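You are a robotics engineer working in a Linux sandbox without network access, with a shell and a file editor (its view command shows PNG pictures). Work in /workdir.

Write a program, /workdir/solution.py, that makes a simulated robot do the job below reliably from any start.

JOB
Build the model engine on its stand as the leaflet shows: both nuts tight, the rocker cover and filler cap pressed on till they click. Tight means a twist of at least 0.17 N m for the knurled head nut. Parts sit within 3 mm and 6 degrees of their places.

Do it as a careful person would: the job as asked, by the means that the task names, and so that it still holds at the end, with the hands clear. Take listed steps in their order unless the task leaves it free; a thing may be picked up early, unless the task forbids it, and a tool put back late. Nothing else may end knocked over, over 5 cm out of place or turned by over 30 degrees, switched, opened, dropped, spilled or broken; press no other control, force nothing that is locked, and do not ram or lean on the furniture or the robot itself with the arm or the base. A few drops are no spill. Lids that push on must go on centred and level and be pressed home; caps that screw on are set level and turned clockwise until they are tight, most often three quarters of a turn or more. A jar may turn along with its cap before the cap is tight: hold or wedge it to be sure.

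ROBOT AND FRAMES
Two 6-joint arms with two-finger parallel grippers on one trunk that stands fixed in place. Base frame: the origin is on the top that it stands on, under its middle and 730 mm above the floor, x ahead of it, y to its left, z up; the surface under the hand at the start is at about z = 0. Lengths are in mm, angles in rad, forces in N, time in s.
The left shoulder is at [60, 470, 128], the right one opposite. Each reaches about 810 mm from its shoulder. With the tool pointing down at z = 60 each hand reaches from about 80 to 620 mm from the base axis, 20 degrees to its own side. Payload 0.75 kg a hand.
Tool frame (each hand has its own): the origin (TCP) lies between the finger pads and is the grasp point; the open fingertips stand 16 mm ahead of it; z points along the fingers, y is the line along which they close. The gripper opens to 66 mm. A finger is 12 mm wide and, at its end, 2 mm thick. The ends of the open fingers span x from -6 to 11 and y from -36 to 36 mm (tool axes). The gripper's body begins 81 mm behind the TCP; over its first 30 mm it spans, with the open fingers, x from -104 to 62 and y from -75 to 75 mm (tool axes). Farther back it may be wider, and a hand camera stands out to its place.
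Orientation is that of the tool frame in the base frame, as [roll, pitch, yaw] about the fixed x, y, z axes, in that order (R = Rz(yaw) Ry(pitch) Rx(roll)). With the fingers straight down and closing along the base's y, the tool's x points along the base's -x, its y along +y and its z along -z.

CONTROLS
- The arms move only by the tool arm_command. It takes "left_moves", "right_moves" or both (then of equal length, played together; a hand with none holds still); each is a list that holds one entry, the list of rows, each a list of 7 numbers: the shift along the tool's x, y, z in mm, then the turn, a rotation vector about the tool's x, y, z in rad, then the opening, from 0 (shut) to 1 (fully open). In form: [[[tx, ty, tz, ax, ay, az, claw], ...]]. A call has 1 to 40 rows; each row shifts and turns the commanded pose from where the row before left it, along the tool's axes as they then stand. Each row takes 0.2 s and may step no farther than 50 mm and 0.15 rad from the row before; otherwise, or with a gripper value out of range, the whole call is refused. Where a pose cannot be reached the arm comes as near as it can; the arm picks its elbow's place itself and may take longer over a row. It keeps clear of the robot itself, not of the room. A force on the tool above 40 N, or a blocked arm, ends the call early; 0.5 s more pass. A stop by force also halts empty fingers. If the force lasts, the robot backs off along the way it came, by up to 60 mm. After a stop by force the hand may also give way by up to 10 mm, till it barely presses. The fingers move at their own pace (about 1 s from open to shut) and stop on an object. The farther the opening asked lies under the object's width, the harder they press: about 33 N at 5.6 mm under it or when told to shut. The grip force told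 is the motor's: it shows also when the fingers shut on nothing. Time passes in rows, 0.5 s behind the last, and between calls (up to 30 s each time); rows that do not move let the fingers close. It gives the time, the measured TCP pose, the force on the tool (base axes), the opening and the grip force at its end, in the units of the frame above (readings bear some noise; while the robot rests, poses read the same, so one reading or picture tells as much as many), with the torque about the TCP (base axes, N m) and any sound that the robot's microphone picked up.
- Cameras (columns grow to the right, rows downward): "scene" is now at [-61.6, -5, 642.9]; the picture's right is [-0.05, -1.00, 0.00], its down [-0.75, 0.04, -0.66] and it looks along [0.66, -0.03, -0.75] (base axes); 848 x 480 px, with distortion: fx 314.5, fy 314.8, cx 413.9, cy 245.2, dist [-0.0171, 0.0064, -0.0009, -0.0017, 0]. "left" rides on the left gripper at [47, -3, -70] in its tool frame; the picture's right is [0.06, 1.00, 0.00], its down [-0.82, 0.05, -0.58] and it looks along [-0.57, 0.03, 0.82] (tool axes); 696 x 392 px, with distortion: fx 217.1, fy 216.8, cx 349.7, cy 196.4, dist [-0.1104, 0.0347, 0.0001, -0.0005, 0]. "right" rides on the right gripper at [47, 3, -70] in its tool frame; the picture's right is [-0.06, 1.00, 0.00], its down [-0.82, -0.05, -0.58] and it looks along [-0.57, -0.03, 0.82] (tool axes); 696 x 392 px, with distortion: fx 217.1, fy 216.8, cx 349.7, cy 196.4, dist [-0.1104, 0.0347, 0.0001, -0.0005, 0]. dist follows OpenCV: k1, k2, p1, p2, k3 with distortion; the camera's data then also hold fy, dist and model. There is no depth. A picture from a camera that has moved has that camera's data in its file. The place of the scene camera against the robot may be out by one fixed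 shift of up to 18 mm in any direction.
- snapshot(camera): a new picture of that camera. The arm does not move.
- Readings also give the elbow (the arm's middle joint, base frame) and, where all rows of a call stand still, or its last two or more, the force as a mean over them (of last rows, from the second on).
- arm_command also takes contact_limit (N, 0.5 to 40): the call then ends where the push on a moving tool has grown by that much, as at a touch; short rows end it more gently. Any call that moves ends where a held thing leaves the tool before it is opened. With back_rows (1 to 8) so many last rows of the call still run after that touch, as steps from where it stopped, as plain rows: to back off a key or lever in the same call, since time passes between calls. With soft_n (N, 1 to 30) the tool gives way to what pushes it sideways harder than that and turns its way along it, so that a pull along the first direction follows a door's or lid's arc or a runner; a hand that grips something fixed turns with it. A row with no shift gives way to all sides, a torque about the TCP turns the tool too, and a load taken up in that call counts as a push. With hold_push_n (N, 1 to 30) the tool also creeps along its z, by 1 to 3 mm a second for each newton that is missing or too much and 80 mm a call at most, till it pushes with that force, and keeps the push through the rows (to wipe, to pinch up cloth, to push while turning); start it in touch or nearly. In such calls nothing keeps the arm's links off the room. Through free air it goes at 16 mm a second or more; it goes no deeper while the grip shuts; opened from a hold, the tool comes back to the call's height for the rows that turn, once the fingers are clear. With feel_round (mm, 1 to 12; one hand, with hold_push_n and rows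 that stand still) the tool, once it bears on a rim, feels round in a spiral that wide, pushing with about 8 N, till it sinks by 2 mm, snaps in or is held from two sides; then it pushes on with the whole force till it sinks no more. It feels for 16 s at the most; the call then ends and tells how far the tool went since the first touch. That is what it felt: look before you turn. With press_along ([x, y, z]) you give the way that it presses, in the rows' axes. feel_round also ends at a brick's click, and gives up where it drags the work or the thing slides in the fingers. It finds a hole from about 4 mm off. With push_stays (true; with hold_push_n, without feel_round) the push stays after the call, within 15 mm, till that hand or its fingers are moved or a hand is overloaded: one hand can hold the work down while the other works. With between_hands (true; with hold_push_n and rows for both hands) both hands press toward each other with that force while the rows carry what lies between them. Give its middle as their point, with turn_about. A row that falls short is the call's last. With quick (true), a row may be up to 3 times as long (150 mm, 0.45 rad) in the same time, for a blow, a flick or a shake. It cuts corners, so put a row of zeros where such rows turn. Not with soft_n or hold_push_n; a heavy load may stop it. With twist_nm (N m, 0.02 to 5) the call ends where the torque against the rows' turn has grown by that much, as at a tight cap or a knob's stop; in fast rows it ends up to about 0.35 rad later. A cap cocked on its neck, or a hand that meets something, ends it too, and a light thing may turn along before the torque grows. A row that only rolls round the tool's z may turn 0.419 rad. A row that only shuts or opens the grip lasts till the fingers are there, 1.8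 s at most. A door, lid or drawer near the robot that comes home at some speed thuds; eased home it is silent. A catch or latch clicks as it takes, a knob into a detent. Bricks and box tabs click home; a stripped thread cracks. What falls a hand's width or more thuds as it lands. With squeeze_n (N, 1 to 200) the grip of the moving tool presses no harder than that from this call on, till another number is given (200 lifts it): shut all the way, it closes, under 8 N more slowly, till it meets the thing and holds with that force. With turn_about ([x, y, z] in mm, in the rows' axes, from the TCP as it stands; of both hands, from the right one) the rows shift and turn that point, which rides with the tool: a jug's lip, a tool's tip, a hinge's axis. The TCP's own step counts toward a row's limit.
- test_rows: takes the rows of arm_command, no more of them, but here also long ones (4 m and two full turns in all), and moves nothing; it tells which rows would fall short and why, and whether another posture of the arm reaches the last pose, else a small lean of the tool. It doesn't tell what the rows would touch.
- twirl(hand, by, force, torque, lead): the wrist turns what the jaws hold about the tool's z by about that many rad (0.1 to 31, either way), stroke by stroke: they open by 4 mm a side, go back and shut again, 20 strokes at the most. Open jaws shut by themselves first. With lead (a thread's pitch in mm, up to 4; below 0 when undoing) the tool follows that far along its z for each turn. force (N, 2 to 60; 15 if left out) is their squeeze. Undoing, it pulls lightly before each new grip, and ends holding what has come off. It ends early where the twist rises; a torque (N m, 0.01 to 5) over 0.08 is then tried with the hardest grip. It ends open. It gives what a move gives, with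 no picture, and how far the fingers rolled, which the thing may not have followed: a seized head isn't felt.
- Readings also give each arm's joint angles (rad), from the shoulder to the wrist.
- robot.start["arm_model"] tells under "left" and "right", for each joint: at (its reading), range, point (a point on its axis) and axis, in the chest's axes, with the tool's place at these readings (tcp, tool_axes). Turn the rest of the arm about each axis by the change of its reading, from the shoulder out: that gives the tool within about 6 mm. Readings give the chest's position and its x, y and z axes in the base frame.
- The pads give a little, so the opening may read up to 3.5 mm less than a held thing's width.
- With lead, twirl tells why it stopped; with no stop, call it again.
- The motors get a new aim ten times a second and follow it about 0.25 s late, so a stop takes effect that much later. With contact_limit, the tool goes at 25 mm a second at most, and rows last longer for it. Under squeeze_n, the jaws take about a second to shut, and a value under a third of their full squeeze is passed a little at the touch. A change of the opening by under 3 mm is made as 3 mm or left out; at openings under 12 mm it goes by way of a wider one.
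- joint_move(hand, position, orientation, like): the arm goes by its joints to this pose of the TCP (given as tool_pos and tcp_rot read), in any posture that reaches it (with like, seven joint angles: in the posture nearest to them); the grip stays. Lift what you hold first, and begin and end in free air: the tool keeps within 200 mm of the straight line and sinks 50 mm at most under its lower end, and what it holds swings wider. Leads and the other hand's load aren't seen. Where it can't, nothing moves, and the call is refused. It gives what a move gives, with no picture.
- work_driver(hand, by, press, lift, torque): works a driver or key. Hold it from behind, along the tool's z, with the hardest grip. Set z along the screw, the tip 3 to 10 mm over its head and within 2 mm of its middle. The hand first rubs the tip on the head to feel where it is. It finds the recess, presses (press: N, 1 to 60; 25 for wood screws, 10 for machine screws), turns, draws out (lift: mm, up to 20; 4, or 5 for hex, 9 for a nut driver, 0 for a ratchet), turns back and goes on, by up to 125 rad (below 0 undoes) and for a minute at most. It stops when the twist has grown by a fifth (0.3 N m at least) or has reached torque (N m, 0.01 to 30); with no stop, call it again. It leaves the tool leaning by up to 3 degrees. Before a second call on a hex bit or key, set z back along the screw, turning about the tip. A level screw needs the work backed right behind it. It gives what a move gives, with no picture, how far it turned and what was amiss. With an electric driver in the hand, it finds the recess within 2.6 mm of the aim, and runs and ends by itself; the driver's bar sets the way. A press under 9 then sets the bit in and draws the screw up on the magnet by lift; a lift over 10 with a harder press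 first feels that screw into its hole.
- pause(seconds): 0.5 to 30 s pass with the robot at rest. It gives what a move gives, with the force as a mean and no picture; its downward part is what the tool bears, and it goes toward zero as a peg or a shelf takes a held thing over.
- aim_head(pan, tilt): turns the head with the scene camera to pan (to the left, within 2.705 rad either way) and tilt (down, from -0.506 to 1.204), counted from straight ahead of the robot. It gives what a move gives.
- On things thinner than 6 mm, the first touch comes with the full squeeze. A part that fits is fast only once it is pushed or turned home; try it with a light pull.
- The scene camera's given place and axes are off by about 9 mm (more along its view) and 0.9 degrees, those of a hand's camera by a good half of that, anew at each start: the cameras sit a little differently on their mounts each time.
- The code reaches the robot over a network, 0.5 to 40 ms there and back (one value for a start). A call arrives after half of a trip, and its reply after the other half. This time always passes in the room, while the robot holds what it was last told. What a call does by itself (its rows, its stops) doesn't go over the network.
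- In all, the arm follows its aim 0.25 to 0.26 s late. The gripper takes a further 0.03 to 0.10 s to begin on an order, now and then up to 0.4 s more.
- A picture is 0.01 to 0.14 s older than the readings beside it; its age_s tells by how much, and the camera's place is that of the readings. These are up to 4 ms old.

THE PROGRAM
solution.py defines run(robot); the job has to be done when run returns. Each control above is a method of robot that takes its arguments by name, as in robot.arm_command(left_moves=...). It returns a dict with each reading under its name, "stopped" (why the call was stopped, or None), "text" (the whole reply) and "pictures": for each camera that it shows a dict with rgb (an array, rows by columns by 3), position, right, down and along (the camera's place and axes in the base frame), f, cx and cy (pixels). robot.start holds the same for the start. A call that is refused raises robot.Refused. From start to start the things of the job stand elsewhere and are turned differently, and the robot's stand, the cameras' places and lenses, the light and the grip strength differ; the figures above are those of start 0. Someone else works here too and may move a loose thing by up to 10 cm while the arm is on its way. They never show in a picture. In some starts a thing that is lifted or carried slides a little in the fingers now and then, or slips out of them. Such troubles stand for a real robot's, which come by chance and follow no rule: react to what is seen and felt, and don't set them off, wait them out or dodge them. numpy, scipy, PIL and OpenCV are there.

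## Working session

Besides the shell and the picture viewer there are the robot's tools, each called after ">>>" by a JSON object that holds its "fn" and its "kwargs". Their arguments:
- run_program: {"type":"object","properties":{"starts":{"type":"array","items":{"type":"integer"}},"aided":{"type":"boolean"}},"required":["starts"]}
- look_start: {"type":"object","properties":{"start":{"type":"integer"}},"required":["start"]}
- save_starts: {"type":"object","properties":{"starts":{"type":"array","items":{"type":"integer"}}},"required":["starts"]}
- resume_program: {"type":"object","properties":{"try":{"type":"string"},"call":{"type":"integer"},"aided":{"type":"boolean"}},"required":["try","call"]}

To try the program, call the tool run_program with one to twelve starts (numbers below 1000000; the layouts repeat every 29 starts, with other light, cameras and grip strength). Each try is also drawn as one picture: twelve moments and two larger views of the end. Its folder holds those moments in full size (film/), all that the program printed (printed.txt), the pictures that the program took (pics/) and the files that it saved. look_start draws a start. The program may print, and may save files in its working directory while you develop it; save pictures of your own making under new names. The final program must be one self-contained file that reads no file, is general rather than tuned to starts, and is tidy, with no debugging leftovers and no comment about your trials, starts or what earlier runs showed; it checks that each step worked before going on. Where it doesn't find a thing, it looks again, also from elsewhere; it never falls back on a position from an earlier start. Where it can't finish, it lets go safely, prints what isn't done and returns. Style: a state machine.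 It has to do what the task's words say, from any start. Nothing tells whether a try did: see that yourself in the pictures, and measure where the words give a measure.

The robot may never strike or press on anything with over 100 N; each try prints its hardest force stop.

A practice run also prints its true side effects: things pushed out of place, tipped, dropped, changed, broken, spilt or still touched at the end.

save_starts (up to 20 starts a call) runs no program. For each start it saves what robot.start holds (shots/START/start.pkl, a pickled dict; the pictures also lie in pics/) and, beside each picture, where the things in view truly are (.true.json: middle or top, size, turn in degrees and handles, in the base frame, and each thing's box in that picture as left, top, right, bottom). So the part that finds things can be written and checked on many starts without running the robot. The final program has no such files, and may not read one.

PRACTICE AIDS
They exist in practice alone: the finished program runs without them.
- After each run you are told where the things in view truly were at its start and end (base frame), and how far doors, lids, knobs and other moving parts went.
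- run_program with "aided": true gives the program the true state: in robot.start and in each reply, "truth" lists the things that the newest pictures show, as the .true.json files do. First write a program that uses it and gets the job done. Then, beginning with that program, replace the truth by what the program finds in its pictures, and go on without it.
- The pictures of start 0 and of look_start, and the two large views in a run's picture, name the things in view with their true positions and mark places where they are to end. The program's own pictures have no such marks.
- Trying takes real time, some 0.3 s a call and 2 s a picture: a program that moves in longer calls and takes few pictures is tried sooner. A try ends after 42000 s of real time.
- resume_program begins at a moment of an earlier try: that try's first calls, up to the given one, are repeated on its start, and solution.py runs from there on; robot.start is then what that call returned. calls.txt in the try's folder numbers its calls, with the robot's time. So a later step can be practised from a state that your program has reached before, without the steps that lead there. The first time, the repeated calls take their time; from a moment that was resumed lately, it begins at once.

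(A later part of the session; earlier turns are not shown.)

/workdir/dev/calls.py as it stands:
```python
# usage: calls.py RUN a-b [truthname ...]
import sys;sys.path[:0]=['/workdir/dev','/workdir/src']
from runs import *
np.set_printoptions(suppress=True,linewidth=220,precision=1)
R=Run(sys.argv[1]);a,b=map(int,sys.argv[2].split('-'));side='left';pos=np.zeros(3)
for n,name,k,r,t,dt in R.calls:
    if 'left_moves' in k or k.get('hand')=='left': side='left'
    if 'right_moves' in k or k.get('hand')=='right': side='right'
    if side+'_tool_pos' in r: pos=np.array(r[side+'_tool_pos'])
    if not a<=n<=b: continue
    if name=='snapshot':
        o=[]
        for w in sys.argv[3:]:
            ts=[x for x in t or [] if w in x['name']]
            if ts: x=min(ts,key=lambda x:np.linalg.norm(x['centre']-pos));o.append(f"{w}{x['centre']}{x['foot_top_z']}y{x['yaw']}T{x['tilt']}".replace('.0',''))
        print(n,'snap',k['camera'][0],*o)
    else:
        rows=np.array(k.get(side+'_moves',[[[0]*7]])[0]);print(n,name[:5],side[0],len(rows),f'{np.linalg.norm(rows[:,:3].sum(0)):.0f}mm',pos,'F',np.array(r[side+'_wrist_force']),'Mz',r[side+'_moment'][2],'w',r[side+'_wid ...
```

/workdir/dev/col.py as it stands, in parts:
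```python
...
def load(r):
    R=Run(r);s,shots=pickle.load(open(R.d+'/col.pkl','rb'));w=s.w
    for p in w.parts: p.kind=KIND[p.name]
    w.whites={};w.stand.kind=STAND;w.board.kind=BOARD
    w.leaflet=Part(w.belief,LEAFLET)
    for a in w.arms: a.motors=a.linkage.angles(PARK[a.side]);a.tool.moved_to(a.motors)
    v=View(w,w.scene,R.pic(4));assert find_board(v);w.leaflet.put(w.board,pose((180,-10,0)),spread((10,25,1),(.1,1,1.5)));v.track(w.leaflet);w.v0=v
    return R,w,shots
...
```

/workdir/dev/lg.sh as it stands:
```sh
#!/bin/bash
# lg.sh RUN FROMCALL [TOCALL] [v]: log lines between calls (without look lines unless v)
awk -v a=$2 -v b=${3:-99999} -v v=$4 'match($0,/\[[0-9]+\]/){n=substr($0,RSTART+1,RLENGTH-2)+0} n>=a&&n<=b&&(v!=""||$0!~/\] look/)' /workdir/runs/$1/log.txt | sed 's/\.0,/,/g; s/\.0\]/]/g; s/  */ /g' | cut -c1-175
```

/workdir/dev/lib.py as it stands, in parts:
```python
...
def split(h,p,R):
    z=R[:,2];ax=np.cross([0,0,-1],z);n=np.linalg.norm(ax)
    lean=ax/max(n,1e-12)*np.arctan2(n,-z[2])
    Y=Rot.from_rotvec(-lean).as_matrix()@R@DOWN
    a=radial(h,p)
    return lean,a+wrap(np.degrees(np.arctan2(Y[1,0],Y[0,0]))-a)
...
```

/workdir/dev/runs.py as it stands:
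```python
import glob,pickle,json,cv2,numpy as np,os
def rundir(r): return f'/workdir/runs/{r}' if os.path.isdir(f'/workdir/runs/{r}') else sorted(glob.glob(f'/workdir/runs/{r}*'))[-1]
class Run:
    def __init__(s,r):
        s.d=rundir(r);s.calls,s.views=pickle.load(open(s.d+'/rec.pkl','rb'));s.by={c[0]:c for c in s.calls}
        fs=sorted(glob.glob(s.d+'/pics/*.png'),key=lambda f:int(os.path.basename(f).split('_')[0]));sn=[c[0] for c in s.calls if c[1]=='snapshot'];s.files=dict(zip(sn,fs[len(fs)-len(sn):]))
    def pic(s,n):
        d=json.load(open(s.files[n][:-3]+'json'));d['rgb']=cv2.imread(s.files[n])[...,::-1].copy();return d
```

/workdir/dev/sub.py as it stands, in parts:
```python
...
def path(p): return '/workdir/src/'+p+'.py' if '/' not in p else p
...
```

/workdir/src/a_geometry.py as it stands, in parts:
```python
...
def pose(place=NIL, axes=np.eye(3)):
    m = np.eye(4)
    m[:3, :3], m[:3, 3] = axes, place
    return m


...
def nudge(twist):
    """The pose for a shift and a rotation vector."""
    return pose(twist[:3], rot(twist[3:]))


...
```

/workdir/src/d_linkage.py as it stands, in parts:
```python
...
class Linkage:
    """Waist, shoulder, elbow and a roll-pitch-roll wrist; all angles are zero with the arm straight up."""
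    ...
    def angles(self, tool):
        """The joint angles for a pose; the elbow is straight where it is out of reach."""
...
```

```bash
cd /workdir && python3 dev/calls.py 020_start26 408-530 "cylinder" nut | sed 's/model //; s/cylinder/hd/' | cut -c1-150 | awk 'NR<40 || NR>60'; python3 - <<'E'
import sys;sys.path[:0]=['/workdir/dev','/workdir/src']
from runs import *
R=Run('020_start26')
for c in R.calls:
    if c[3].get('heard'): print(c[0],c[3]['heard'])
print(R.by[483][3]['text'][:900])
E
```

```text
408 arm_c r 4 12mm [360.3 -44.9 148.9] F [5.1 6.7 1.3] Mz -0.01 w 22.3  
409 arm_c r 5 20mm [360.1 -45.1 133.5] F [3.3 5.3 0.4] Mz -0.04 w 22.3  
410 arm_c r 3 14mm [360.  -45.3 132.8] F [ 2.1  2.6 10.2] Mz -0.04 w 22.3  
411 arm_c r 3 8mm [360.  -45.4 132.7] F [ 2.   3.3 14.8] Mz -0.03 w 22.3  
412 snap r hd[366, -47, 116][97, 135]y-90T0 nut[248, 3, 16][9, 23]y-48T0
413 arm_c r 2 21mm [361.3 -46.5 133.1] F [ 1.2  2.5 -0.5] Mz -0.02 w 31.3  
414 arm_c r 7 40mm [360.6 -46.8 176.5] F [-4.  -6.8 -2.6] Mz 0.05 w 31.3  
415 snap r hd[366, -47, 116][97, 135]y-90T0 nut[248, 3, 16][9, 23]y-48T0
416 arm_c r 16 279mm [ 303.5 -398.5  233.3] F [2.2 1.2 2.5] Mz -0.05 w 31.3  
417 arm_c l 15 435mm [242.4  -3.8  84.2] F [ 0.4 -0.5  0.7] Mz -0.01 w 37.5  
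418 snap l hd[366, -47, 116][97, 135]y-90T0 nut[248, 3, 16][9, 23]y-48T0
419 arm_c l 3 26mm [242.9  -4.7  57.7] F [-0.3  0.   1.2] Mz -0.03 w 37.5  
420 snap l hd[366, -47, 116][97, 135]y-90T0 nut[248, 3, 16][9, 23]y-48T0
421 arm_c l 4 17mm [242.8  -5.2  42. ] F [-0.2  0.4  1.3] Mz -0.08 w 37.5  
422 snap l hd[366, -47, 116][97, 135]y-90T0 nut[248, 3, 16][9, 23]y-48T0
423 arm_c l 4 8mm [242.   -5.3  33.9] F [ 0. -1.  1.] Mz -0.05 w 37.5  
424 arm_c l 2 9mm [242.1  -4.9  33.6] F [-0.5  1.8 -0.1] Mz -0.07 w 21.9  
425 snap l hd[366, -47, 116][97, 135]y-90T0 nut[247, 2, 16][9, 23]y-48T0
426 arm_c l 6 44mm [242.   -4.2  66.9] F [ 0.  -1.1 -2.6] Mz 0.04 w 21.9  
427 snap l hd[366, -47, 116][97, 135]y-90T0 nut[247, 3, 49][42, 56]y-48T0
428 arm_c l 8 155mm [359.3   4.1 181.9] F [-4.9  6.1 -4. ] Mz 0.08 w 21.9  
429 snap l hd[366, -47, 116][97, 135]y-90T0 nut[363, 9, 164][157, 172]y-63T1
430 arm_c l 4 12mm [361.6   3.1 164.7] F [ 3.4 -4.7  0.6] Mz 0.06 w 21.9  
431 snap l hd[366, -47, 116][97, 135]y-90T0 nut[365, 8, 147][140, 154]y-63T1
432 arm_c l 6 4mm [360.1   2.9 155.3] F [ 5.3 -7.1  0.5] Mz -0.08 w 21.9  
433 snap l hd[366, -47, 116][97, 135]y-90T0 nut[364, 8, 138][130, 145]y-63T1
434 arm_c l 4 16mm [359.2   3.5 151.5] F [ 0.7 -1.8  1.8] Mz 0.02 w 21.9  
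435 arm_c l 3 3mm [358.7   3.6 147.4] F [ 1.2 -3.   5.3] Mz 0.06 w 21.9  
436 arm_c l 2 3mm [358.7   3.6 147.4] F [ 2.7 -3.2  7.2] Mz 0.02 w 21.9  
437 arm_c l 2 9mm [358.6   3.6 147.4] F [ 2.1 -3.   9.5] Mz 0.01 w 21.9  
438 snap l hd[366, -47, 116][97, 135]y-90T0 nut[362, 9, 130][123, 137]y-63T0
439 arm_c l 2 18mm [358.    5.2 147.6] F [-1.9  2.6 -1.2] Mz -0.03 w 30.8  
440 arm_c l 7 0mm [358.5   3.4 147.6] F [ 0.8 -1.5 -0.1] Mz -0.02 w 30.8  
441 snap l hd[366, -47, 116][97, 135]y-90T0 nut[362, 9, 130][123, 137]y-63T0
442 arm_c l 7 3mm [358.7   4.  143.1] F [ 5.4 -8.6  2.7] Mz -0.06 w 30.8  
443 arm_c l 2 6mm [358.2   5.2 145.1] F [-3.6  5.5  0.4] Mz -0.03 w 20.9  
444 arm_c l 14 0mm [357.8   4.4 144.2] F [ 3.4 -4.4  4.7] Mz 0.06 w 20.9  
445 arm_c l 2 1mm [357.5   5.  144.7] F [-2.3  4.3 -1.2] Mz -0.01 w 30.8  
446 arm_c l 14 0mm [357.5   4.4 145.4] F [ 4.1 -5.8  2.3] Mz -0.01 w 30.8  
468 arm_c l 2 3mm [361.3   3.  140.3] F [ 3.3 -4.1  1.7] Mz -0.02 w 31.5  
469 arm_c l 14 0mm [360.9   4.  141. ] F [ 0.4 -1.3  0.5] Mz -0.05 w 31.5  
470 snap l hd[367, -46, 116][97, 135]y-91T0 nut[363, 9, 126][119, 133]y180T0
471 arm_c l 2 1mm [359.6   2.9 138.3] F [ 1.3 -4.3 -0.1] Mz 0.02 w 22.3  
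472 arm_c l 14 0mm [360.7   3.5 137.9] F [ 1.3 -3.7  0. ] Mz 0.08 w 22.3  
473 arm_c l 2 3mm [360.7   3.5 137.9] F [-2.   3.8 -2.3] Mz -0.05 w 31.3  
474 arm_c l 14 0mm [359.1   1.9 136. ] F [ 4.7 -6.3  3.7] Mz -0.07 w 31.3  
475 snap l hd[367, -46, 116][97, 135]y-91T0 nut[364, 9, 125][118, 132]y-129T0
476 arm_c l 6 11mm [360.7   4.3 149.7] F [ 2.9 -3.1  2.3] Mz -0.03 w 31.3  
477 arm_c l 6 4mm [360.3   3.7 138.3] F [ 5.5 -7.3  1.4] Mz -0.1 w 31.3  
478 arm_c l 6 3mm [363.9   7.4 150.5] F [ 6.8 -5.6  7.9] Mz -0.09 w 31.1  
479 arm_c l 6 5mm [359.1   2.8 136.1] F [ 5.9 -9.   1.8] Mz -0.04 w 31.3  
480 arm_c l 2 9mm [359.9   3.1 137.5] F [ 2.3 -1.5  2.6] Mz 0.09 w 22.5  
481 arm_c l 14 0mm [361.6   3.  136.1] F [ 0.9 -1.9  0.7] Mz 0.15 w 20.9  
482 arm_c l 2 3mm [361.3   4.1 137.5] F [-4.7  7.1 -2.5] Mz -0.03 w 30.8  
483 arm_c l 14 0mm [348.5  -2.9 143.7] F [-1.1  2.1  0.2] Mz 0.03 w 30.8 crash stopped in row 14 (left hand): the force on the to
484 pause l 1 0mm [348.3  -2.6 143.8] F [-0.6  0.1  2.1] Mz 0.05 w 30.8  
485 joint l 1 0mm [347.6  -3.3 144.2] F [-5.   7.6 -2. ] Mz 0.05 w 30.8  
486 arm_c l 2 2mm [347.1  -2.8 143.6] F [-5.1  6.7 -1.4] Mz -0.05 w 30.8  
487 arm_c l 2 0mm [348.3  -9.1 144. ] F [ 5.3 -7.3  3. ] Mz -0.26 w 31.5  
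488 snap l hd[-8546, 8950, -60711][-60731, -60691]y-91T1 nut[365, 11, 124][117, 132]y-63T2
489 arm_c l 6 13mm [349.9  -7.3 144. ] F [  3.4 -10.5   5.7] Mz -0.11 w 30.6  
490 arm_c l 6 10mm [366.1   8.  140.7] F [ 2.9 -3.8  1.7] Mz 0.0 w 30.8  
491 arm_c l 6 4mm [365.4   7.1 140.8] F [ 5.3 -7.3  3.2] Mz -0.07 w 30.8  
492 arm_c l 6 3mm [364.2   5.7 141. ] F [ 5.3 -7.1  2.6] Mz -0.05 w 30.8  
493 arm_c l 2 8mm [362.3   3.6 140.7] F [ 3.6 -6.1  6.7] Mz 0.07 w 20.9  
494 arm_c l 14 0mm [351.2   1.1 140.8] F [ 0.2 -1.4  2.7] Mz 0.03 w 11.7  stopped in row 3 (left hand): the held thing left 
495 joint l 1 0mm [350.7   0.6 140.9] F [-2.6  3.8 -3.6] Mz 0.05 w 10.3  
496 arm_c l 2 6mm [350.6   0.2 136.8] F [-3.2  3.9 -1.2] Mz 0.02 w 30.8  
497 arm_c l 1 0mm [350.9  -0.1 135.5] F [ 0.2 -0.2  1.3] Mz -0.06 w 30.8  
498 snap l hd[-8546, 8950, -60711][-60731, -60691]y-91T1 nut[365, 14, 124][117, 132]y-64T2
499 arm_c l 6 14mm [363.4   8.3 140.7] F [ 6.7 -8.   4. ] Mz -0.02 w 30.8  
500 arm_c l 6 3mm [361.1   7.9 140.7] F [ 5.9 -7.8  3.3] Mz -0.06 w 31.1  
501 arm_c l 6 1mm [360.6   7.3 140.6] F [ 6.1 -7.   3.9] Mz -0.05 w 30.8  
502 arm_c l 2 7mm [359.4   7.2 141.1] F [ 1.7 -1.5  4.1] Mz -0.15 w 20.7  
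503 arm_c l 2 8mm [359.2   7.  140.6] F [-2.8  6.1  2. ] Mz -0.21 w 20.7  
504 arm_c l 1 0mm [357.9   5.5 139.9] F [ 2.8 -4.5  9.5] Mz 0.23 w 20.7  
505 arm_c l 1 0mm [355.5   5.3 139.2] F [-1.8  2.7  3.2] Mz 0.04 w 19.3  
506 arm_c l 1 0mm [354.9   3.8 139.4] F [ 3.4 -5.9  9.8] Mz -0.23 w 18.9  
507 arm_c l 2 8mm [353.2   3.7 137.8] F [-1.3  3.4 -1.1] Mz 0.02 w 30.8  
508 arm_c l 3 0mm [355.2   1.1 139.7] F [ 2.  -1.7 -0.9] Mz -0.18 w 31.5  
509 snap l hd[-8546, 8950, -60711][-60731, -60691]y-91T1 nut[366, 18, 125][117, 133]y-60T3
510 arm_c l 6 11mm [362.2  11.1 140.5] F [ 6.1 -6.5  3.7] Mz -0.03 w 31.1  
511 arm_c l 6 2mm [360.8   9.  140.6] F [ 4.4 -7.1  4.1] Mz -0.03 w 31.1  
512 arm_c l 2 6mm [363.9  10.8 141. ] F [-2.   6.9 -0.8] Mz -0.04 w 20.9  
513 arm_c l 14 0mm [349.8   4.4 139.5] F [-1.9 -0.3 -1.4] Mz -0.04 w 0.0  stopped in row 3 (left hand): the held thing left 
514 joint l 1 0mm [349.6   3.9 139.3] F [ 4.  -4.3  4.5] Mz -0.01 w 0.0  
515 arm_c l 2 2mm [348.6   4.5 139.8] F [-2.3  2.2 -1. ] Mz 0.09 w 31.1  
516 arm_c l 1 0mm [348.5   4.6 139.8] F [-1.3  2.1 -0.2] Mz -0.02 w 31.1  
517 snap l hd[-8546, 8950, -60711][-60731, -60691]y-91T1 nut[368, 19, 124][117, 132]y-59T2
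518 arm_c l 6 12mm [358.4  10.2 137.4] F [ 5.  -7.4  1.8] Mz -0.05 w 31.1  
519 arm_c l 6 2mm [361.9  12.3 140.7] F [ 5.5 -7.5  3.4] Mz -0.04 w 31.1  
520 arm_c l 6 1mm [361.   11.8 140.5] F [ 5.3 -5.9  3. ] Mz -0.04 w 31.1  
521 arm_c l 2 6mm [360.4  10.4 139.6] F [ 1.9 -1.8  4.1] Mz -0.01 w 20.2  
522 arm_c l 2 9mm [360.4  10.3 139.5] F [ 2.5 -3.3  8.6] Mz 0.01 w 20.2  
523 arm_c l 1 0mm [357.7   9.5 139.3] F [-1.4  0.8  6.3] Mz 0.18 w 19.1  
524 arm_c l 1 0mm [353.    8.4 139.7] F [-6.3  5.2  5.6] Mz 0.42 w 14.5  
525 arm_c l 1 0mm [352.2   8.8 139.7] F [-7.6 10.1  4.6] Mz 0.01 w 13.8  
526 arm_c l 1 0mm [349.    6.1 139.8] F [ 2.8 -6.4  6. ] Mz 0.02 w 0.0  stopped in row 1 (left hand): the held thing left 
527 joint l 1 0mm [348.7   6.  139.8] F [-1.5  4.3 -0.2] Mz 0.03 w 0.0  
528 arm_c l 2 2mm [348.9   6.2 139.4] F [-4.   6.6 -1.5] Mz 0.04 w 31.1  
529 arm_c l 7 40mm [350.3   4.8 178.9] F [ 1.7 -2.5  1.6] Mz -0.04 w 31.1  
530 snap l hd[-8546, 8950, -60711][-60731, -60691]y-91T1 nut[367, 19, 124][117, 132]y-61T2
483 crash
clock: 713.0
left_tool_pos: [348.5, -2.9, 143.7]
left_tcp_rot: [3.135, -0.062, -2.093]
left_wrist_force: [-1.1, 2.1, 0.2]
left_moment: [-0.01, -0.02, 0.03]
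left_width: 30.8
left_finger_force: 0.1
left_joint angles: [1.002, 0.771, 0.0, 0.66, 0.059, 1.686, 2.058]
left_elbow: [196.0, 257.8, 302.1]
right_tool_pos: [303.5, -398.7, 233.2]
right_tcp_rot: [3.127, 0.03, -3.135]
right_wrist_force: [0.8, 0.4, 1.4]
right_moment: [0.0, 0.08, -0.01]
right_width: 31.3
right_finger_force: 0.2
right_joint angles: [0.281, -0.37, 0.0, 1.929, 0.005, 1.552, 0.272]
right_elbow: [9.0, -484.9, 428.8]
left joints allow a turn about the tool's z of: [5.061, -0.873]
chest position: [0.1, 0.2, 128.1]
chest axes: [[1.0, 0.0, 0.0], [0.0, 1.0, 0.0], [0.0, 0.0, 1.0]]
head pan, tilt: [-0.002, 1.002]
heard: crash
stops so far: 1, the hardest at 50 N
stopped in row 14 (left hand): the force on the tool passed its limit at
```

```bash
cd /workdir; grep -E "stroke|tighten \[" runs/020_start26/log.txt | head -9; dev/lg.sh 020_start26 105 129; echo; grep -E "==|Setback|seated|heard|stopped" runs/020_start23/log.txt | grep -vE "CHOOSE|PICK" | sed 's/ me .*|/ |/; s/\.0,/,/g; s/\.0\]/]/g; s/real=[0-9]* //' | cut -c1-140 | sed -n 3,42p
```

```text
   stroke 2.686477317843136 [0.1 0.1 0.1] 20.9 [-0.4 -0.7 25.8]
   stroke 2.686207339101766 [ 0.1 -0.   0.1] 20.9 [ 0.1  2.4 26.7]
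   stroke 2.689056029405126 [-0.1  0.   0.1] 21.2 [-0.3  0.7 22.2]
   stroke 2.6943641942559884 [-0.1 -0.1  0.1] 21.4 [-0.3  0.6 20.9]
   stroke 2.686390880644103 [0.1 0.  0.1] 21.9 [-0.3  0.7 22.3]
   stroke 2.6875399575800842 [ 0.1 -0.   0.1] 22.3 [-0.3  0.7 19.6]
   stroke 2.6839979703425305 [ 0.1 -0.1  0.1] 20.9 [ 1.1  0.9 16.8]
   stroke -1.7008389133242048 [ 0. -0.  0.] 11.7 [ 2.8 -9.8 21.8]
   tighten [0.0, np.float64(0.23), np.float64(0.04)]
== [105] t=199 real=192 INSERT oil filter me [203.2 171.7 60.5] z43.5 y1.9 T1.6 | true [210, 172, 61] [43, 78] y34.0 T1
 align [0. 0. 0.] [ 0.8 -0.4 -0. ] 0.0 3.4
 align [0. 0. 0.] [ 0.9 -0.6 -0. ] 0.0 3.7
 align [0. 0. 0.] [-0.7 -0.7 0. ] -0.0 3.7
 sink 9.7 F0 -> 10.7 [-0.4 -1.8 0. ] [-0.3 -0.2 11.3]
 sink 6.1 F0 -> 10.7 [-0.3 -1.8 0. ] [-1.7 3. 6.6]
 sink 6.0 F5 -> 10.5 [ 0.2 -1.7 0. ] [-1.1 0.8 15.2]
 align [0.2 0.2 0. ] [-0.3 0.4 0. ] -0.0 1.8
 sink 7.8 F0 -> 9.8 [ 0.2 -0.4 -0. ] [-0.9 0.6 8.6]
 sink 5.2 F5 -> 9.1 [ 2. -0.8 -0. ] [ 0. 2.1 12.7]
 sink 4.5 F10 -> 1.8 [ 3.1 0.6 -0. ] [ 0.3 -1.1 12.3]
 sink 6.8 F0 -> 1.6 [ 3.3 0.5 -0. ] [-1.5 0.6 11.5]
 sink 6.0 F5 -> 1.2 [ 3.4 0.6 -0. ] [-1.8 0.6 14. ]
== [129] t=227 real=238 CHECK oil filter me [313.6 4.7 42. ] z25.0 y-103.7 T0.0 | true [321, 5, 43] [25, 61] y-74.0 T7

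== [27] t=72 SEARCH radiator 
== [120] t=307 DRAG radiator | true [288, -29, 70] [9, 131] y17.0 T0
== [138] t=331 INSERT radiator | true [452, 283, 89] [43, 134] y-90.0 T0
== [154] t=349 CHECK radiator | true [199, -37, 70] [24, 115] y-162.0 T1
   seated True [-0.1 -0.  -0.2  0.   0. ]
== [168] t=369 INSERT oil filter | true [209, 164, 61] [44, 78] y-114.0 T0
== [189] t=393 CHECK oil filter | true [255, -63, 42] [25, 59] y-83.0 T0
   seated True [0.2 0.  0.1 0.  0.1]
== [203] t=412 INSERT block | true [478, 166, 62] [40, 83] y-90.0 T1
== [248] t=458 CHECK block | true [290, -7, 75] [52, 98] y-162.0 T3
   seated True [-0.1 -0.3  0.3  0.3  0.5]
== [261] t=473 INSERT piston | true [260, 94, 56] [44, 68] y178.0 T0
== [273] t=487 PUSH piston | true [255, -20, 98] [86, 110] y-103.0 T2
== [282] t=500 CHECK piston | true [255, -20, 98] [86, 110] y-103.0 T2
   seated False [0. 0. 0. 0. 0.]
== [297] t=522 INSERT piston | true [440, 333, 57] [45, 69] y115.0 T1
== [309] t=536 PUSH piston | true [279, -12, 97] [85, 110] y89.0 T1
== [319] t=549 CHECK piston | true [279, -12, 97] [85, 110] y89.0 T1
   seated False [0. 0. 0. 0. 0.]
== [336] t=576 INSERT piston | true [500, 318, 56] [44, 68] y53.0 T0
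== [350] t=592 PUSH piston | true [304, -5, 97] [85, 110] y-17.0 T2
== [358] t=602 CHECK piston | true [304, -5, 97] [85, 110] y-17.0 T2
   seated False [0. 0. 0. 0. 0.]
== [366] t=616 SEARCH piston | true [467, 203, 21] [9, 33] y-157.0 T0
== [381] t=633 INSERT piston | true [468, 203, 55] [43, 68] y-155.0 T2
== [398] t=652 PUSH piston | true [327, 3, 97] [84, 109] y-106.0 T2
== [405] t=663 CHECK piston | true [327, 3, 97] [84, 109] y-106.0 T2
   seated False [0. 0. 0. 0. 0.]
== [422] t=689 INSERT gasket | true [391, 165, 52] [51, 54] y-90.0 T0
Setback: the gasket would not go onto its seat
== [547] t=820 RECOVER gasket | true [297, -15, 141] [138, 144] y18.0 T5
== [549] t=823 INSERT gasket | true [297, -15, 141] [138, 144] y18.0 T5
  [578] arm_command stopped in row 1 (left hand): the held thing left the tool; the commanded pose is now the measured one {}
Setback: stopped in row 1 (left hand): the held thing left the tool; the commanded pose is now the measured one
== [578] t=853 RECOVER gasket | true [291, -9, 135] [133, 137] y18.0 T1
== [582] t=858 SEARCH gasket | true [291, -9, 135] [133, 137] y18.0 T1
Setback: no gasket was found
== [718] t=1170 RECOVER gasket | true [292, -10, 96] [95, 97] y18.0 T0
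== [721] t=1175 SEARCH gasket | true [292, -10, 96] [95, 97] y18.0 T0
Setback: no gasket was found
```

```bash
cd /workdir && dev/lg.sh 020_start23 408 475 v | cut -c1-140; python3 dev/calls.py 020_start23 420-475 gasket stand | grep snap | cut -c1-120
```

```text
 [410] look r stand:110,0.64,1.8 block:228,0.61,0.7
 seated False [0. 0. 0. 0. 0.]
== [410] t=673 real=822 CHOOSE gasket 
== [410] t=673 real=822 PICK gasket me [391.2 170. 20. ] z19.3 y91.2 T0.1 | true [392, 165, 19] [18, 20] y-90.0 T0
 move gasket left cost 0.7 mounts True lean [0, 0] goal [294.2 -5.5 100.4] T0
 [413] look l gasket:223,0.92,0.8 stand:63,0.86,1.0 block:124,0.71,0.9
 [415] look l gasket:207,0.94,0.7 stand:53,0.88,1.0
 [417] look l gasket:207,0.94,0.7 stand:53,0.82,0.7
 [420] look l gasket:187,0.92,0.9 stand:36,0.94,0.6
 [422] look l gasket:187,0.88,0.4 stand:27,0.89,0.8 block:19,0.81,0.8
== [422] t=689 real=842 INSERT gasket me [390.2 170.2 53.8] z53.0 y91.1 T0.3 | true [391, 165, 52] [51, 54] y-90.0 T0
 [424] look l gasket:187,0.84,0.2
 [425] look s stand:198,0.82,2.1 diator:116,0.58,0.7 block:108,0.80,0.7 head:299,0.80,0.4 cover:120,0.86,0.3
 [427] look l gasket:187,0.83,0.2
 [429] look l gasket:188,0.81,0.2
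 [431] look l gasket:187,0.79,0.4 stand:18,0.82,0.5 block:94,0.54,2.3
 [434] look l gasket:188,0.88,0.1
 [435] look s gasket:111,0.64,0.5 stand:189,0.84,1.3 diator:116,0.60,0.7 block:94,0.80,0.3 head:299,0.81,0.4 cover:120,0.89,0.2
 [437] look l gasket:187,0.88,0.2
 align [0. 0. 0.] [ 0.8 0.2 -0. ] 0.1 5.5
 [439] look l gasket:187,0.86,0.1
 align [0. 0. 0.] [-0.1 -0.4 0. ] 0.1 4.7
 sink 10.7 F0 -> 34.8 [-0.4 -0.6 0. ] [ 3.5 -5.7 0.5]
 sink 5.8 F0 -> 26.8 [-0.4 -0.4 0. ] [ 4.7 -7.3 1.3]
 sink 12.0 F0 -> 14.1 [-0.8 0.5 -0. ] [-0.5 1.3 1.2]
 sink 9.6 F0 -> 7.6 [-0.6 0.3 -0. ] [ 0.5 -0.5 7.2]
 sink 3.1 F0 -> 7.5 [-0.7 0.2 -0. ] [ 1.9 -3.4 8.6]
 sink 3.0 F5 -> 7.2 [-0.6 0.2 -0. ] [ 0.8 -3.3 12. ]
 [446] look l gasket:172,0.87,1.1 stand:26,0.58,0.4
 [448] look l gasket:186,0.86,0.4
 [450] look l gasket:186,0.87,0.2 stand:18,0.61,0.0
 align [0.2 0.5 0. ] [ 0.2 0.7 -0. ] -0.1 5.0
 sink 11.0 F0 -> 29.0 [ 0.2 0.2 -0. ] [ 5.5 -10.9 0.3]
 sink 12.0 F0 -> 17.0 [ 0.3 -0.2 0. ] [ 2.8 -7.3 0.4]
 sink 12.0 F0 -> 12.0 [ 0. 0. -0.] [-2.2 4.9 -0.2]
 sink 7.5 F0 -> 11.6 [ 0.2 -0.3 0. ] [0.2 3.1 7.6]
 sink 6.0 F5 -> 11.4 [ 0.1 -0.2 0. ] [ 1.1 -1.7 12.8]
 [456] look l gasket:174,0.89,0.3 stand:31,0.64,0.2
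 [458] look l gasket:186,0.87,0.2
 [460] look l gasket:186,0.85,0.2 stand:19,0.60,0.1
 align [-0.8 0.2 0. ] [-0.6 -0.2 0. ] -0.0 3.5
 sink 9.5 F0 -> 28.3 [-0.9 -0.5 0. ] [ 5.1 -10.4 1.4]
 sink 12.0 F0 -> 23.5 [-0.6 -0.6 0. ] [ 3.7 -7.8 5.9]
 sink 12.0 F0 -> 23.5 [-0.6 -0.7 0. ] [ 1.8 -1.3 7.7]
 sink 6.0 F5 -> 14.3 [-0.4 0.4 -0. ] [ 1.6 -2.7 0.8]
 sink 6.0 F5 -> 11.3 [-0.7 0.4 -0. ] [ 0.2 -0.2 11.5]
 sink 6.0 F5 -> 11.0 [-0.8 0.4 -0. ] [ 1.5 -1.7 14.3]
 [467] look l gasket:169,0.89,1.0 stand:27,0.69,0.3
 [469] look l gasket:184,0.88,0.2
 [471] look l gasket:184,0.90,0.1 stand:23,0.68,0.1
 align [ 1. -0.2 0. ] [ 1.3 -0.1 -0. ] 0.0 3.9
 sink 9.9 F0 -> 35.6 [ 0.8 -0.4 0. ] [ 4. -10.2 5.1]
 [474] look l gasket:184,0.88,0.5 stand:22,0.69,0.1
420 snap l gasket[391, 165, 19][18, 20]y-90T0 stand[284, -11, 70][9, 130]y18T0
422 snap l gasket[391, 165, 52][51, 54]y-90T0 stand[284, -11, 70][9, 130]y18T0
424 snap l gasket[288, -10, 159][157, 160]y18T1 stand[284, -11, 70][9, 130]y18T0
425 snap s gasket[288, -10, 159][157, 160]y18T1 stand[284, -11, 70][9, 130]y18T0
427 snap l gasket[289, -10, 162][160, 163]y18T0 stand[284, -11, 70][9, 130]y18T0
429 snap l gasket[298, -32, 152][151, 153]y19T0 stand[284, -11, 70][9, 130]y18T0
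431 snap l gasket[274, 46, 154][152, 155]y18T0 stand[284, -11, 70][9, 130]y18T0
434 snap l gasket[292, -9, 141][140, 143]y18T0 stand[284, -11, 70][9, 130]y18T0
435 snap s gasket[292, -9, 141][140, 143]y18T0 stand[284, -11, 70][9, 130]y18T0
437 snap l gasket[292, -8, 135][134, 136]y18T0 stand[284, -11, 70][9, 130]y18T0
439 snap l gasket[291, -8, 134][133, 135]y18T0 stand[284, -11, 70][9, 130]y18T0
446 snap l gasket[291, -8, 104][101, 108]y18T6 stand[284, -11, 70][9, 130]y18T0
448 snap l gasket[291, -8, 139][135, 143]y18T6 stand[284, -11, 70][9, 130]y18T0
450 snap l gasket[292, -8, 135][134, 136]y18T0 stand[284, -11, 70][9, 130]y18T0
456 snap l gasket[292, -9, 106][104, 108]y18T2 stand[284, -11, 70][9, 130]y18T0
458 snap l gasket[291, -9, 138][136, 139]y18T2 stand[284, -11, 70][9, 130]y18T0
460 snap l gasket[291, -9, 133][132, 135]y18T0 stand[284, -11, 70][9, 130]y18T0
467 snap l gasket[291, -8, 108][104, 112]y18T7 stand[284, -11, 70][9, 130]y18T0
469 snap l gasket[290, -7, 137][133, 141]y18T7 stand[284, -11, 70][9, 130]y18T0
471 snap l gasket[293, -9, 134][132, 135]y18T0 stand[284, -11, 70][9, 130]y18T0
474 snap l gasket[293, -9, 138][137, 140]y18T1 stand[284, -11, 70][9, 130]y18T0
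```

```bash
cd /workdir && cat > dev/cmd.py <<'E'
# cmd.py RUN a-b : chained command vs reading (joint space, mrad)
import sys;sys.path[:0]=['/workdir/dev','/workdir/src']
from runs import *
from d_linkage import *
np.set_printoptions(suppress=True,linewidth=220,precision=1)
R=Run(sys.argv[1]);a,b=map(int,sys.argv[2].split('-'))
st=pickle.load(open('shots/0/start.pkl','rb'));L={s:Linkage(st['arm_model'][s],np.array(st['chest position'])) for s in('left','right')};C={}
def P(r,s): return pose(r[s+'_tool_pos'],Rotation.from_euler('xyz',r[s+'_tcp_rot']).as_matrix())
for n,name,k,r,t,dt in R.calls:
    if name=='joint_move': s=k['hand'];C[s]=pose(k['position'],Rotation.from_euler('xyz',k['orientation']).as_matrix());rows=[]
    elif name=='arm_command':
        s='left' if 'left_moves' in k else 'right';rows=k[s+'_moves'][0]
        if s not in C: continue
        for w in rows: C[s]=C[s]@nudge(np.array(w[:6]))
        if r['stopped']: C[s]=P(r,s)
    else: continue
    if a<=n<=b: print(n,name[:5],s[0],len(rows),'cmd',C[s][:3,3],'d',(P(r,s)-C[s])[:3,3],'dq',(1e3*(L[s].angles(C[s])-L[s].angles(P(r,s)))).round().astype(int),*[x[:2] for x in k if 'moves' not in x and name[0]=='a'])
E
python3 dev/cmd.py 020_start26 417-483; python3 dev/cmd.py 020_start26 1-416 | grep " l " | awk 'NR%9==0'
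```

```text
417 arm_c l 15 cmd [244.1  -7.1  87.1] d [-1.7  3.3 -2.9] dq [  1   3 -13   0  -1   2]
419 arm_c l 3 cmd [246.7  -6.9  61.4] d [-3.8  2.2 -3.7] dq [  6   0 -13  -2   2   4]
421 arm_c l 4 cmd [246.   -7.1  44.4] d [-3.2  1.9 -2.4] dq [  5  -3  -2  -1 -11  -8]
423 arm_c l 4 cmd [245.5  -6.8  36.4] d [-3.5  1.5 -2.5] dq [ 5 -3 -2  1 -9 -9]
424 arm_c l 2 cmd [245.2 -10.4  45.1] d [ -3.1   5.5 -11.5] dq [  2 -15 -10  -1  -8  -3] sq
426 arm_c l 6 cmd [245.5 -10.9  88.8] d [ -3.5   6.7 -21.9] dq [  4 -30 -19  -5  -2  11]
428 arm_c l 8 cmd [362.6   1.8 191.4] d [-3.3  2.3 -9.5] dq [  3  -2 -24  -1   0   8]
430 arm_c l 4 cmd [360.4   1.5 179.6] d [  1.2   1.6 -14.9] dq [ -3 -26   0  -2 -10   6]
432 arm_c l 6 cmd [358.7   0.5 175.6] d [  1.4   2.4 -20.3] dq [ -2 -29 -11  -7  -1  -5]
434 arm_c l 4 cmd [361.1   1.  159.5] d [-1.9  2.5 -8. ] dq [  0  -7 -11   0  -6   3]
435 arm_c l 3 cmd [360.1   1.7 157. ] d [-1.4  1.9 -9.6] dq [  1 -15  -1  -2 -13   1]
436 arm_c l 2 cmd [359.7   1.7 154. ] d [-1.   1.9 -6.6] dq [ 0 -9 -4 -2 -8  4]
437 arm_c l 2 cmd [357.9   2.6 144.9] d [0.7 1.  2.5] dq [ -1   0   8  -2 -11   3]
439 arm_c l 2 cmd [360.1   1.2 162.4] d [ -2.1   4.  -14.8] dq [  0 -17 -14  -1 -12   0] sq
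440 arm_c l 7 cmd [360.1   1.2 162.4] d [ -1.6   2.2 -14.8] dq [  1 -19 -12  -1  -4 -12]
442 arm_c l 7 cmd [357.5   1.6 162.5] d [  1.2   2.4 -19.4] dq [ -3 -29 -10  -4  -2  -4]
443 arm_c l 2 cmd [360.    1.9 156.8] d [ -1.8   3.3 -11.7] dq [  0 -10 -20  -2  -4   1] sq
444 arm_c l 14 cmd [360.    1.9 156.8] d [ -2.2   2.5 -12.6] dq [  1 -14 -16  -2  -6  14] tw
445 arm_c l 2 cmd [359.1   2.3 157.9] d [ -1.6   2.7 -13.2] dq [  1 -15 -15  -2  -6  -4] sq
446 arm_c l 14 cmd [359.1   2.3 157.9] d [ -1.6   2.1 -12.5] dq [  1 -15 -14  -1  -4 -14]
448 arm_c l 6 cmd [357.6   1.4 161.8] d [  1.9   2.4 -18.6] dq [ -3 -33  -1  -5  -9  -3]
449 arm_c l 2 cmd [360.4   1.6 156.1] d [ -1.5   0.5 -10.1] dq [  2 -17  -3   1  -6   1] sq
450 arm_c l 14 cmd [360.4   1.6 156.1] d [  0.5   2.2 -11. ] dq [ -2 -12 -14  -1   2  14] tw
451 arm_c l 2 cmd [361.8   1.6 158.1] d [ -0.9   2.2 -13.1] dq [  0 -17 -12  -3  -4  -7] sq
452 arm_c l 14 cmd [361.8   1.6 158.1] d [ -0.8   1.5 -14.9] dq [  0 -17 -17  -2   3 -16]
454 arm_c l 6 cmd [358.5   1.4 160.9] d [  1.8   2.5 -19.6] dq [ -3 -34  -3  -5  -7  -5]
455 arm_c l 2 cmd [361.2   1.7 154.5] d [ -1.3   2.5 -13.5] dq [  0 -18 -12  -2  -6   0] sq
456 arm_c l 14 cmd [361.2   1.7 154.5] d [ -0.9   2.3 -14. ] dq [  0 -19 -11  -2  -5  11] tw
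457 arm_c l 2 cmd [361.2   1.7 153.7] d [ -0.9   2.3 -13.2] dq [  0 -16 -15  -3  -2  -1] sq
458 arm_c l 14 cmd [361.2   1.7 153.7] d [ -1.1   1.6 -13.5] dq [  0 -17 -14  -1   0  -8]
460 arm_c l 2 cmd [360.9   1.1 153.4] d [ -0.9   2.1 -13.4] dq [  1 -18 -10  -4  -5   4] sq
461 arm_c l 14 cmd [360.9   1.1 153.4] d [ -0.1   2.8 -14.1] dq [ -2 -12 -24  -2   6   6] tw
462 arm_c l 2 cmd [361.7   1.6 152.6] d [ -0.7   2.1 -13.3] dq [  0 -20  -7  -2  -7   0] sq
463 arm_c l 14 cmd [361.7   1.6 152.6] d [ -2.4   1.5 -16.2] dq [  2 -19 -19   1   1  -8]
465 arm_c l 6 cmd [359.    1.4 160.8] d [  1.7   2.6 -17.7] dq [ -4 -27  -8  -4  -3  -3]
466 arm_c l 2 cmd [361.6   1.7 155.3] d [ -1.8   1.9 -14.8] dq [  1 -13 -26   1   6   1] sq
467 arm_c l 14 cmd [361.6   1.7 155.3] d [ -0.8   1.9 -14.7] dq [  1 -21 -10  -3  -4  14] tw
468 arm_c l 2 cmd [361.7   1.3 152.8] d [ -0.4   1.7 -12.5] dq [ -1 -15 -13  -2   0  -1] sq
469 arm_c l 14 cmd [361.7   1.3 152.8] d [ -0.8   2.7 -11.8] dq [ -1 -13 -15  -3  -3 -15]
471 arm_c l 2 cmd [361.6   1.7 153.1] d [ -2.    1.2 -14.8] dq [  2 -17 -17  -1   2   2] sq
472 arm_c l 14 cmd [361.6   1.7 153.1] d [ -0.9   1.8 -15.2] dq [  1 -22 -10  -4  -3  12] tw
473 arm_c l 2 cmd [361.7   1.1 150.1] d [ -1.    2.4 -12.2] dq [ -1 -15 -13   1  -3   0] sq
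474 arm_c l 14 cmd [361.7   1.1 150.1] d [ -2.6   0.8 -14.1] dq [  2 -14 -22   3   6  -9]
476 arm_c l 6 cmd [359.3   2.  160.6] d [  1.4   2.3 -10.9] dq [ -3 -17  -5  -3  -4 -13]
477 arm_c l 6 cmd [359.3   1.8 156.8] d [  1.    1.9 -18.5] dq [ -2 -38   9  -4 -16 -10]
478 arm_c l 6 cmd [359.5   2.2 159.5] d [ 4.4  5.2 -9. ] dq [ -8  -5 -20 -11   5  -5]
479 arm_c l 6 cmd [357.6   0.2 154.9] d [  1.5   2.6 -18.8] dq [ -1 -25 -17  -9   4  -2]
480 arm_c l 2 cmd [359.5  -0.1 145.9] d [ 0.4  3.2 -8.4] dq [ -3 -10 -10  -2  -5   0] sq
481 arm_c l 14 cmd [359.5  -0.1 145.9] d [ 2.1  3.1 -9.8] dq [ -5 -11 -13  -2   2  16] tw
482 arm_c l 2 cmd [362.    0.1 146. ] d [-0.7  4.  -8.5] dq [ -1  -4 -20  -5  -3  -6] sq
483 arm_c l 14 cmd [348.5  -2.9 143.7] d [0. 0. 0.] dq [0 0 0 0 0 0]
32 arm_c l 10 cmd [479.6 240.4 107.2] d [-4.1  0.8 -8.6] dq [  4  -9 -14  -4   1   9]
50 arm_c l 14 cmd [273.8 374.1 236.6] d [-0.3 -1.3 -4. ] dq [ 6 -9 -6 -1  3 -4]
81 arm_c l 6 cmd [358.3  39.  138.5] d [ -0.2   3.9 -12.5] dq [ -2 -13 -19  -7   3  -7]
95 arm_c l 9 cmd [205.  153.9 107.1] d [ 1.7  1.5 -9.3] dq [ -5 -26  -1  -2   2 -10]
112 arm_c l 6 cmd [307.2  -4.7  82.9] d [ 0.9  3.2 -4.9] dq [-3 -5 -7 -4 -1 -2]
125 arm_c l 3 cmd [306.4   0.3  57.8] d [ 4.1 -0.9  7.8] dq [-4 11  4 -9  3 -3]
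139 arm_c l 4 cmd [465.4  94.6  53.8] d [-1.6  3.3 -4.5] dq [  1   1 -14 -13   5  14]
157 arm_c l 6 cmd [357.9 -46.3 201.8] d [  2.6   0.7 -25.8] dq [ -1 -41  -1 -10  -8   9]
168 arm_c l 4 cmd [361.1 -48.5 101.5] d [-1.5  1.9 -6.7] dq [ 3 -6 -8 -8 -2  8]
182 arm_c l 2 cmd [233.  248.8  42.5] d [-2.7  4.9 -4.2] dq [  1  -3 -11   8  -3 -12] sq
197 arm_c l 16 cmd [274.6 376.7 234.3] d [-0.  -1.8 -2.3] dq [ 10 -10   0  -3  -2   0]
227 arm_c l 6 cmd [358.3 -64.6 156. ] d [  1.2   2.3 -18.2] dq [ -2 -26  -5  -5  -5   7]
253 arm_c l 4 cmd [465.2 220.9  42.1] d [-3.6  0.2 -2.6] dq [  2  -3  -3   3 -10  -7]
267 arm_c l 3 cmd [361.  -43.6 132.3] d [ -1.6   2.6 -10.9] dq [  1 -19   3  -2 -19  -2]
293 arm_c l 3 cmd [510.9 296.6  40.4] d [-2.5 -0.  -1.6] dq [ 1 -1 -4  1 -6  5]
310 arm_c l 4 cmd [359.8 -16.7 125. ] d [-0.6  1.7 -2.2] dq [ 0 -2 -1 -1 -7  0]
321 arm_c l 7 cmd [329.8  -3.6 166.8] d [-2.2  2.9 -8.2] dq [  2  -5 -18  -2  -5   1]
341 arm_c l 4 cmd [360.  -47.4 198.9] d [ -2.7  -2.2 -22.6] dq [  7 -35  -3  -4  -6  -1]
357 arm_c l 6 cmd [358.9 -51.  176.3] d [  1.9   2.6 -19.4] dq [ -3 -30  -1  -8 -12  13]
372 arm_c l 4 cmd [359.1 -52.2 148.8] d [ -0.6   2.7 -23.3] dq [  0 -30 -14  -5  -3   7]
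```

```bash
cd /workdir && dev/lg.sh 020_start23 27 128 | grep -v sight | cut -c1-150 | sed 's/ me / /'
```

```text
== [27] t=72 real=68 SEARCH radiator 
 inspect [457.6 342.8 13.9]
 ADOPT piston 0.78 True [443.1 332.2 12.2] z0.2 y-0.4 T0.0 | true [441, 332, 21] [9, 33] y116.0 T0
 inspect [512.6 304.9 13.9]
 ADOPT piston 0.75 True [498.8 320.1 19. ] z7.0 y-0.4 T0.5 | true [500, 317, 21] [9, 33] y53.0 T0
 inspect [528.9 278.1 13.9]
 ADOPT piston 0.80 True [507.3 269. 21.1] z9.1 y-0.1 T0.0 | true [508, 267, 21] [9, 33] y-147.0 T0
 inspect [215. 162.2 13.9]
 ADOPT oil filter 0.72 True [205.4 160.2 27.6] z10.6 y1.2 T0.3 | true [208, 164, 26] [9, 43] y-113.0 T0
 inspect [532.4 164.2 13.9]
 inspect [270.3 91.2 13.9]
 ADOPT piston 0.76 True [256.2 90.9 20.9] z8.9 y-0.7 T0.0 | true [258, 94, 21] [9, 33] y180.0 T0
 inspect [ 278.9 -154.6 13.9]
 ADOPT nut 0.74 True [ 280.5 -143.2 16.2] z9.2 y-0.3 T0.0 | true [269, -141, 16] [9, 23] y92.0 T0
 inspect [ 212.3 -125.9 13.9]
 inspect [ 212.2 -335.9 13.9]
 ADOPT air cleaner 0.61 True [ 225.2 -347.2 19.5] z10.5 y-0.0 T0.8 | true [214, -343, 18] [9, 27] y-113.0 T0
 inspect [ 510.9 -370.4 13.9]
 ADOPT filler cap 0.69 True [ 502.4 -362.6 16.1] z9.1 y-0.6 T0.0 | true [490, -359, 16] [9, 23] y-177.0 T0
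 inspect [ 487.4 -404.2 15.6]
 ADOPT nut 0.74 True [ 483.9 -403.5 16.1] z9.1 y-2.2 T0.0 | true [470, -400, 16] [9, 23] y117.0 T0
 inspect [198. 323.9 13.9]
 inspect [422.4 304.1 13.9]
 inspect [412. 321.9 13.9]
 inspect [ 266.4 -155.2 14.7]
 inspect [422.4 338.9 13.9]
 inspect [178.2 -12.5 13.9]
 inspect [ 554.1 -272.6 15.4]
 inspect [211.8 8.1 13.9]
 inspect [484.6 296. 13.9]
 inspect [ 392.8 -258.5 13.9]
 ADOPT exhaust stack 0.60 True [ 394.8 -252.2 39.1] z9.1 y1.1 T0.1 | true [383, -252, 39] [9, 69] y49.0 T0
== [108] t=288 real=249 CHOOSE radiator 
== [108] t=288 real=254 PICK radiator [293.4 -25. 40. ] z10.0 y18.9 T0.6 | true [288, -28, 70] [9, 130] y17.0 T0
 move stand right cost 2.7 mounts False lean [10, 10] goal [293.3 -4.3 10. ] T1
== [120] t=307 real=269 DRAG radiator [293.4 -25.4 40.3] z10.2 y18.8 T0.4 | true [288, -29, 70] [9, 131] y17.0 T0
 drag F3 [-7.7 19. -0. ] [-5. 5.8 -0.8] [ -4.1 -15.1 2.4]
 drag F3 [-5. 5.8 -0. ] [-5. 5.9 -0.8] [ -0.7 -12. 3. ]
 drag F6 [-5. 5.9 -0. ] [-1.9 0.9 -0.9] [ 0.2 -11.1 0.8]
== [126] t=315 real=285 CHOOSE radiator [287.3 -8.7 40. ] z10.0 y18.9 T0.3 | true [284, -11, 70] [9, 130] y18.0 T0
== [126] t=315 real=286 PICK radiator [448.8 290.3 54.4] z9.4 y91.2 T0.3 | true [452, 283, 54] [9, 99] y-90.0 T0
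 move radiator left cost 0.7 mounts True lean [0, 0] goal [203.1 -37.6 26. ] T0
```

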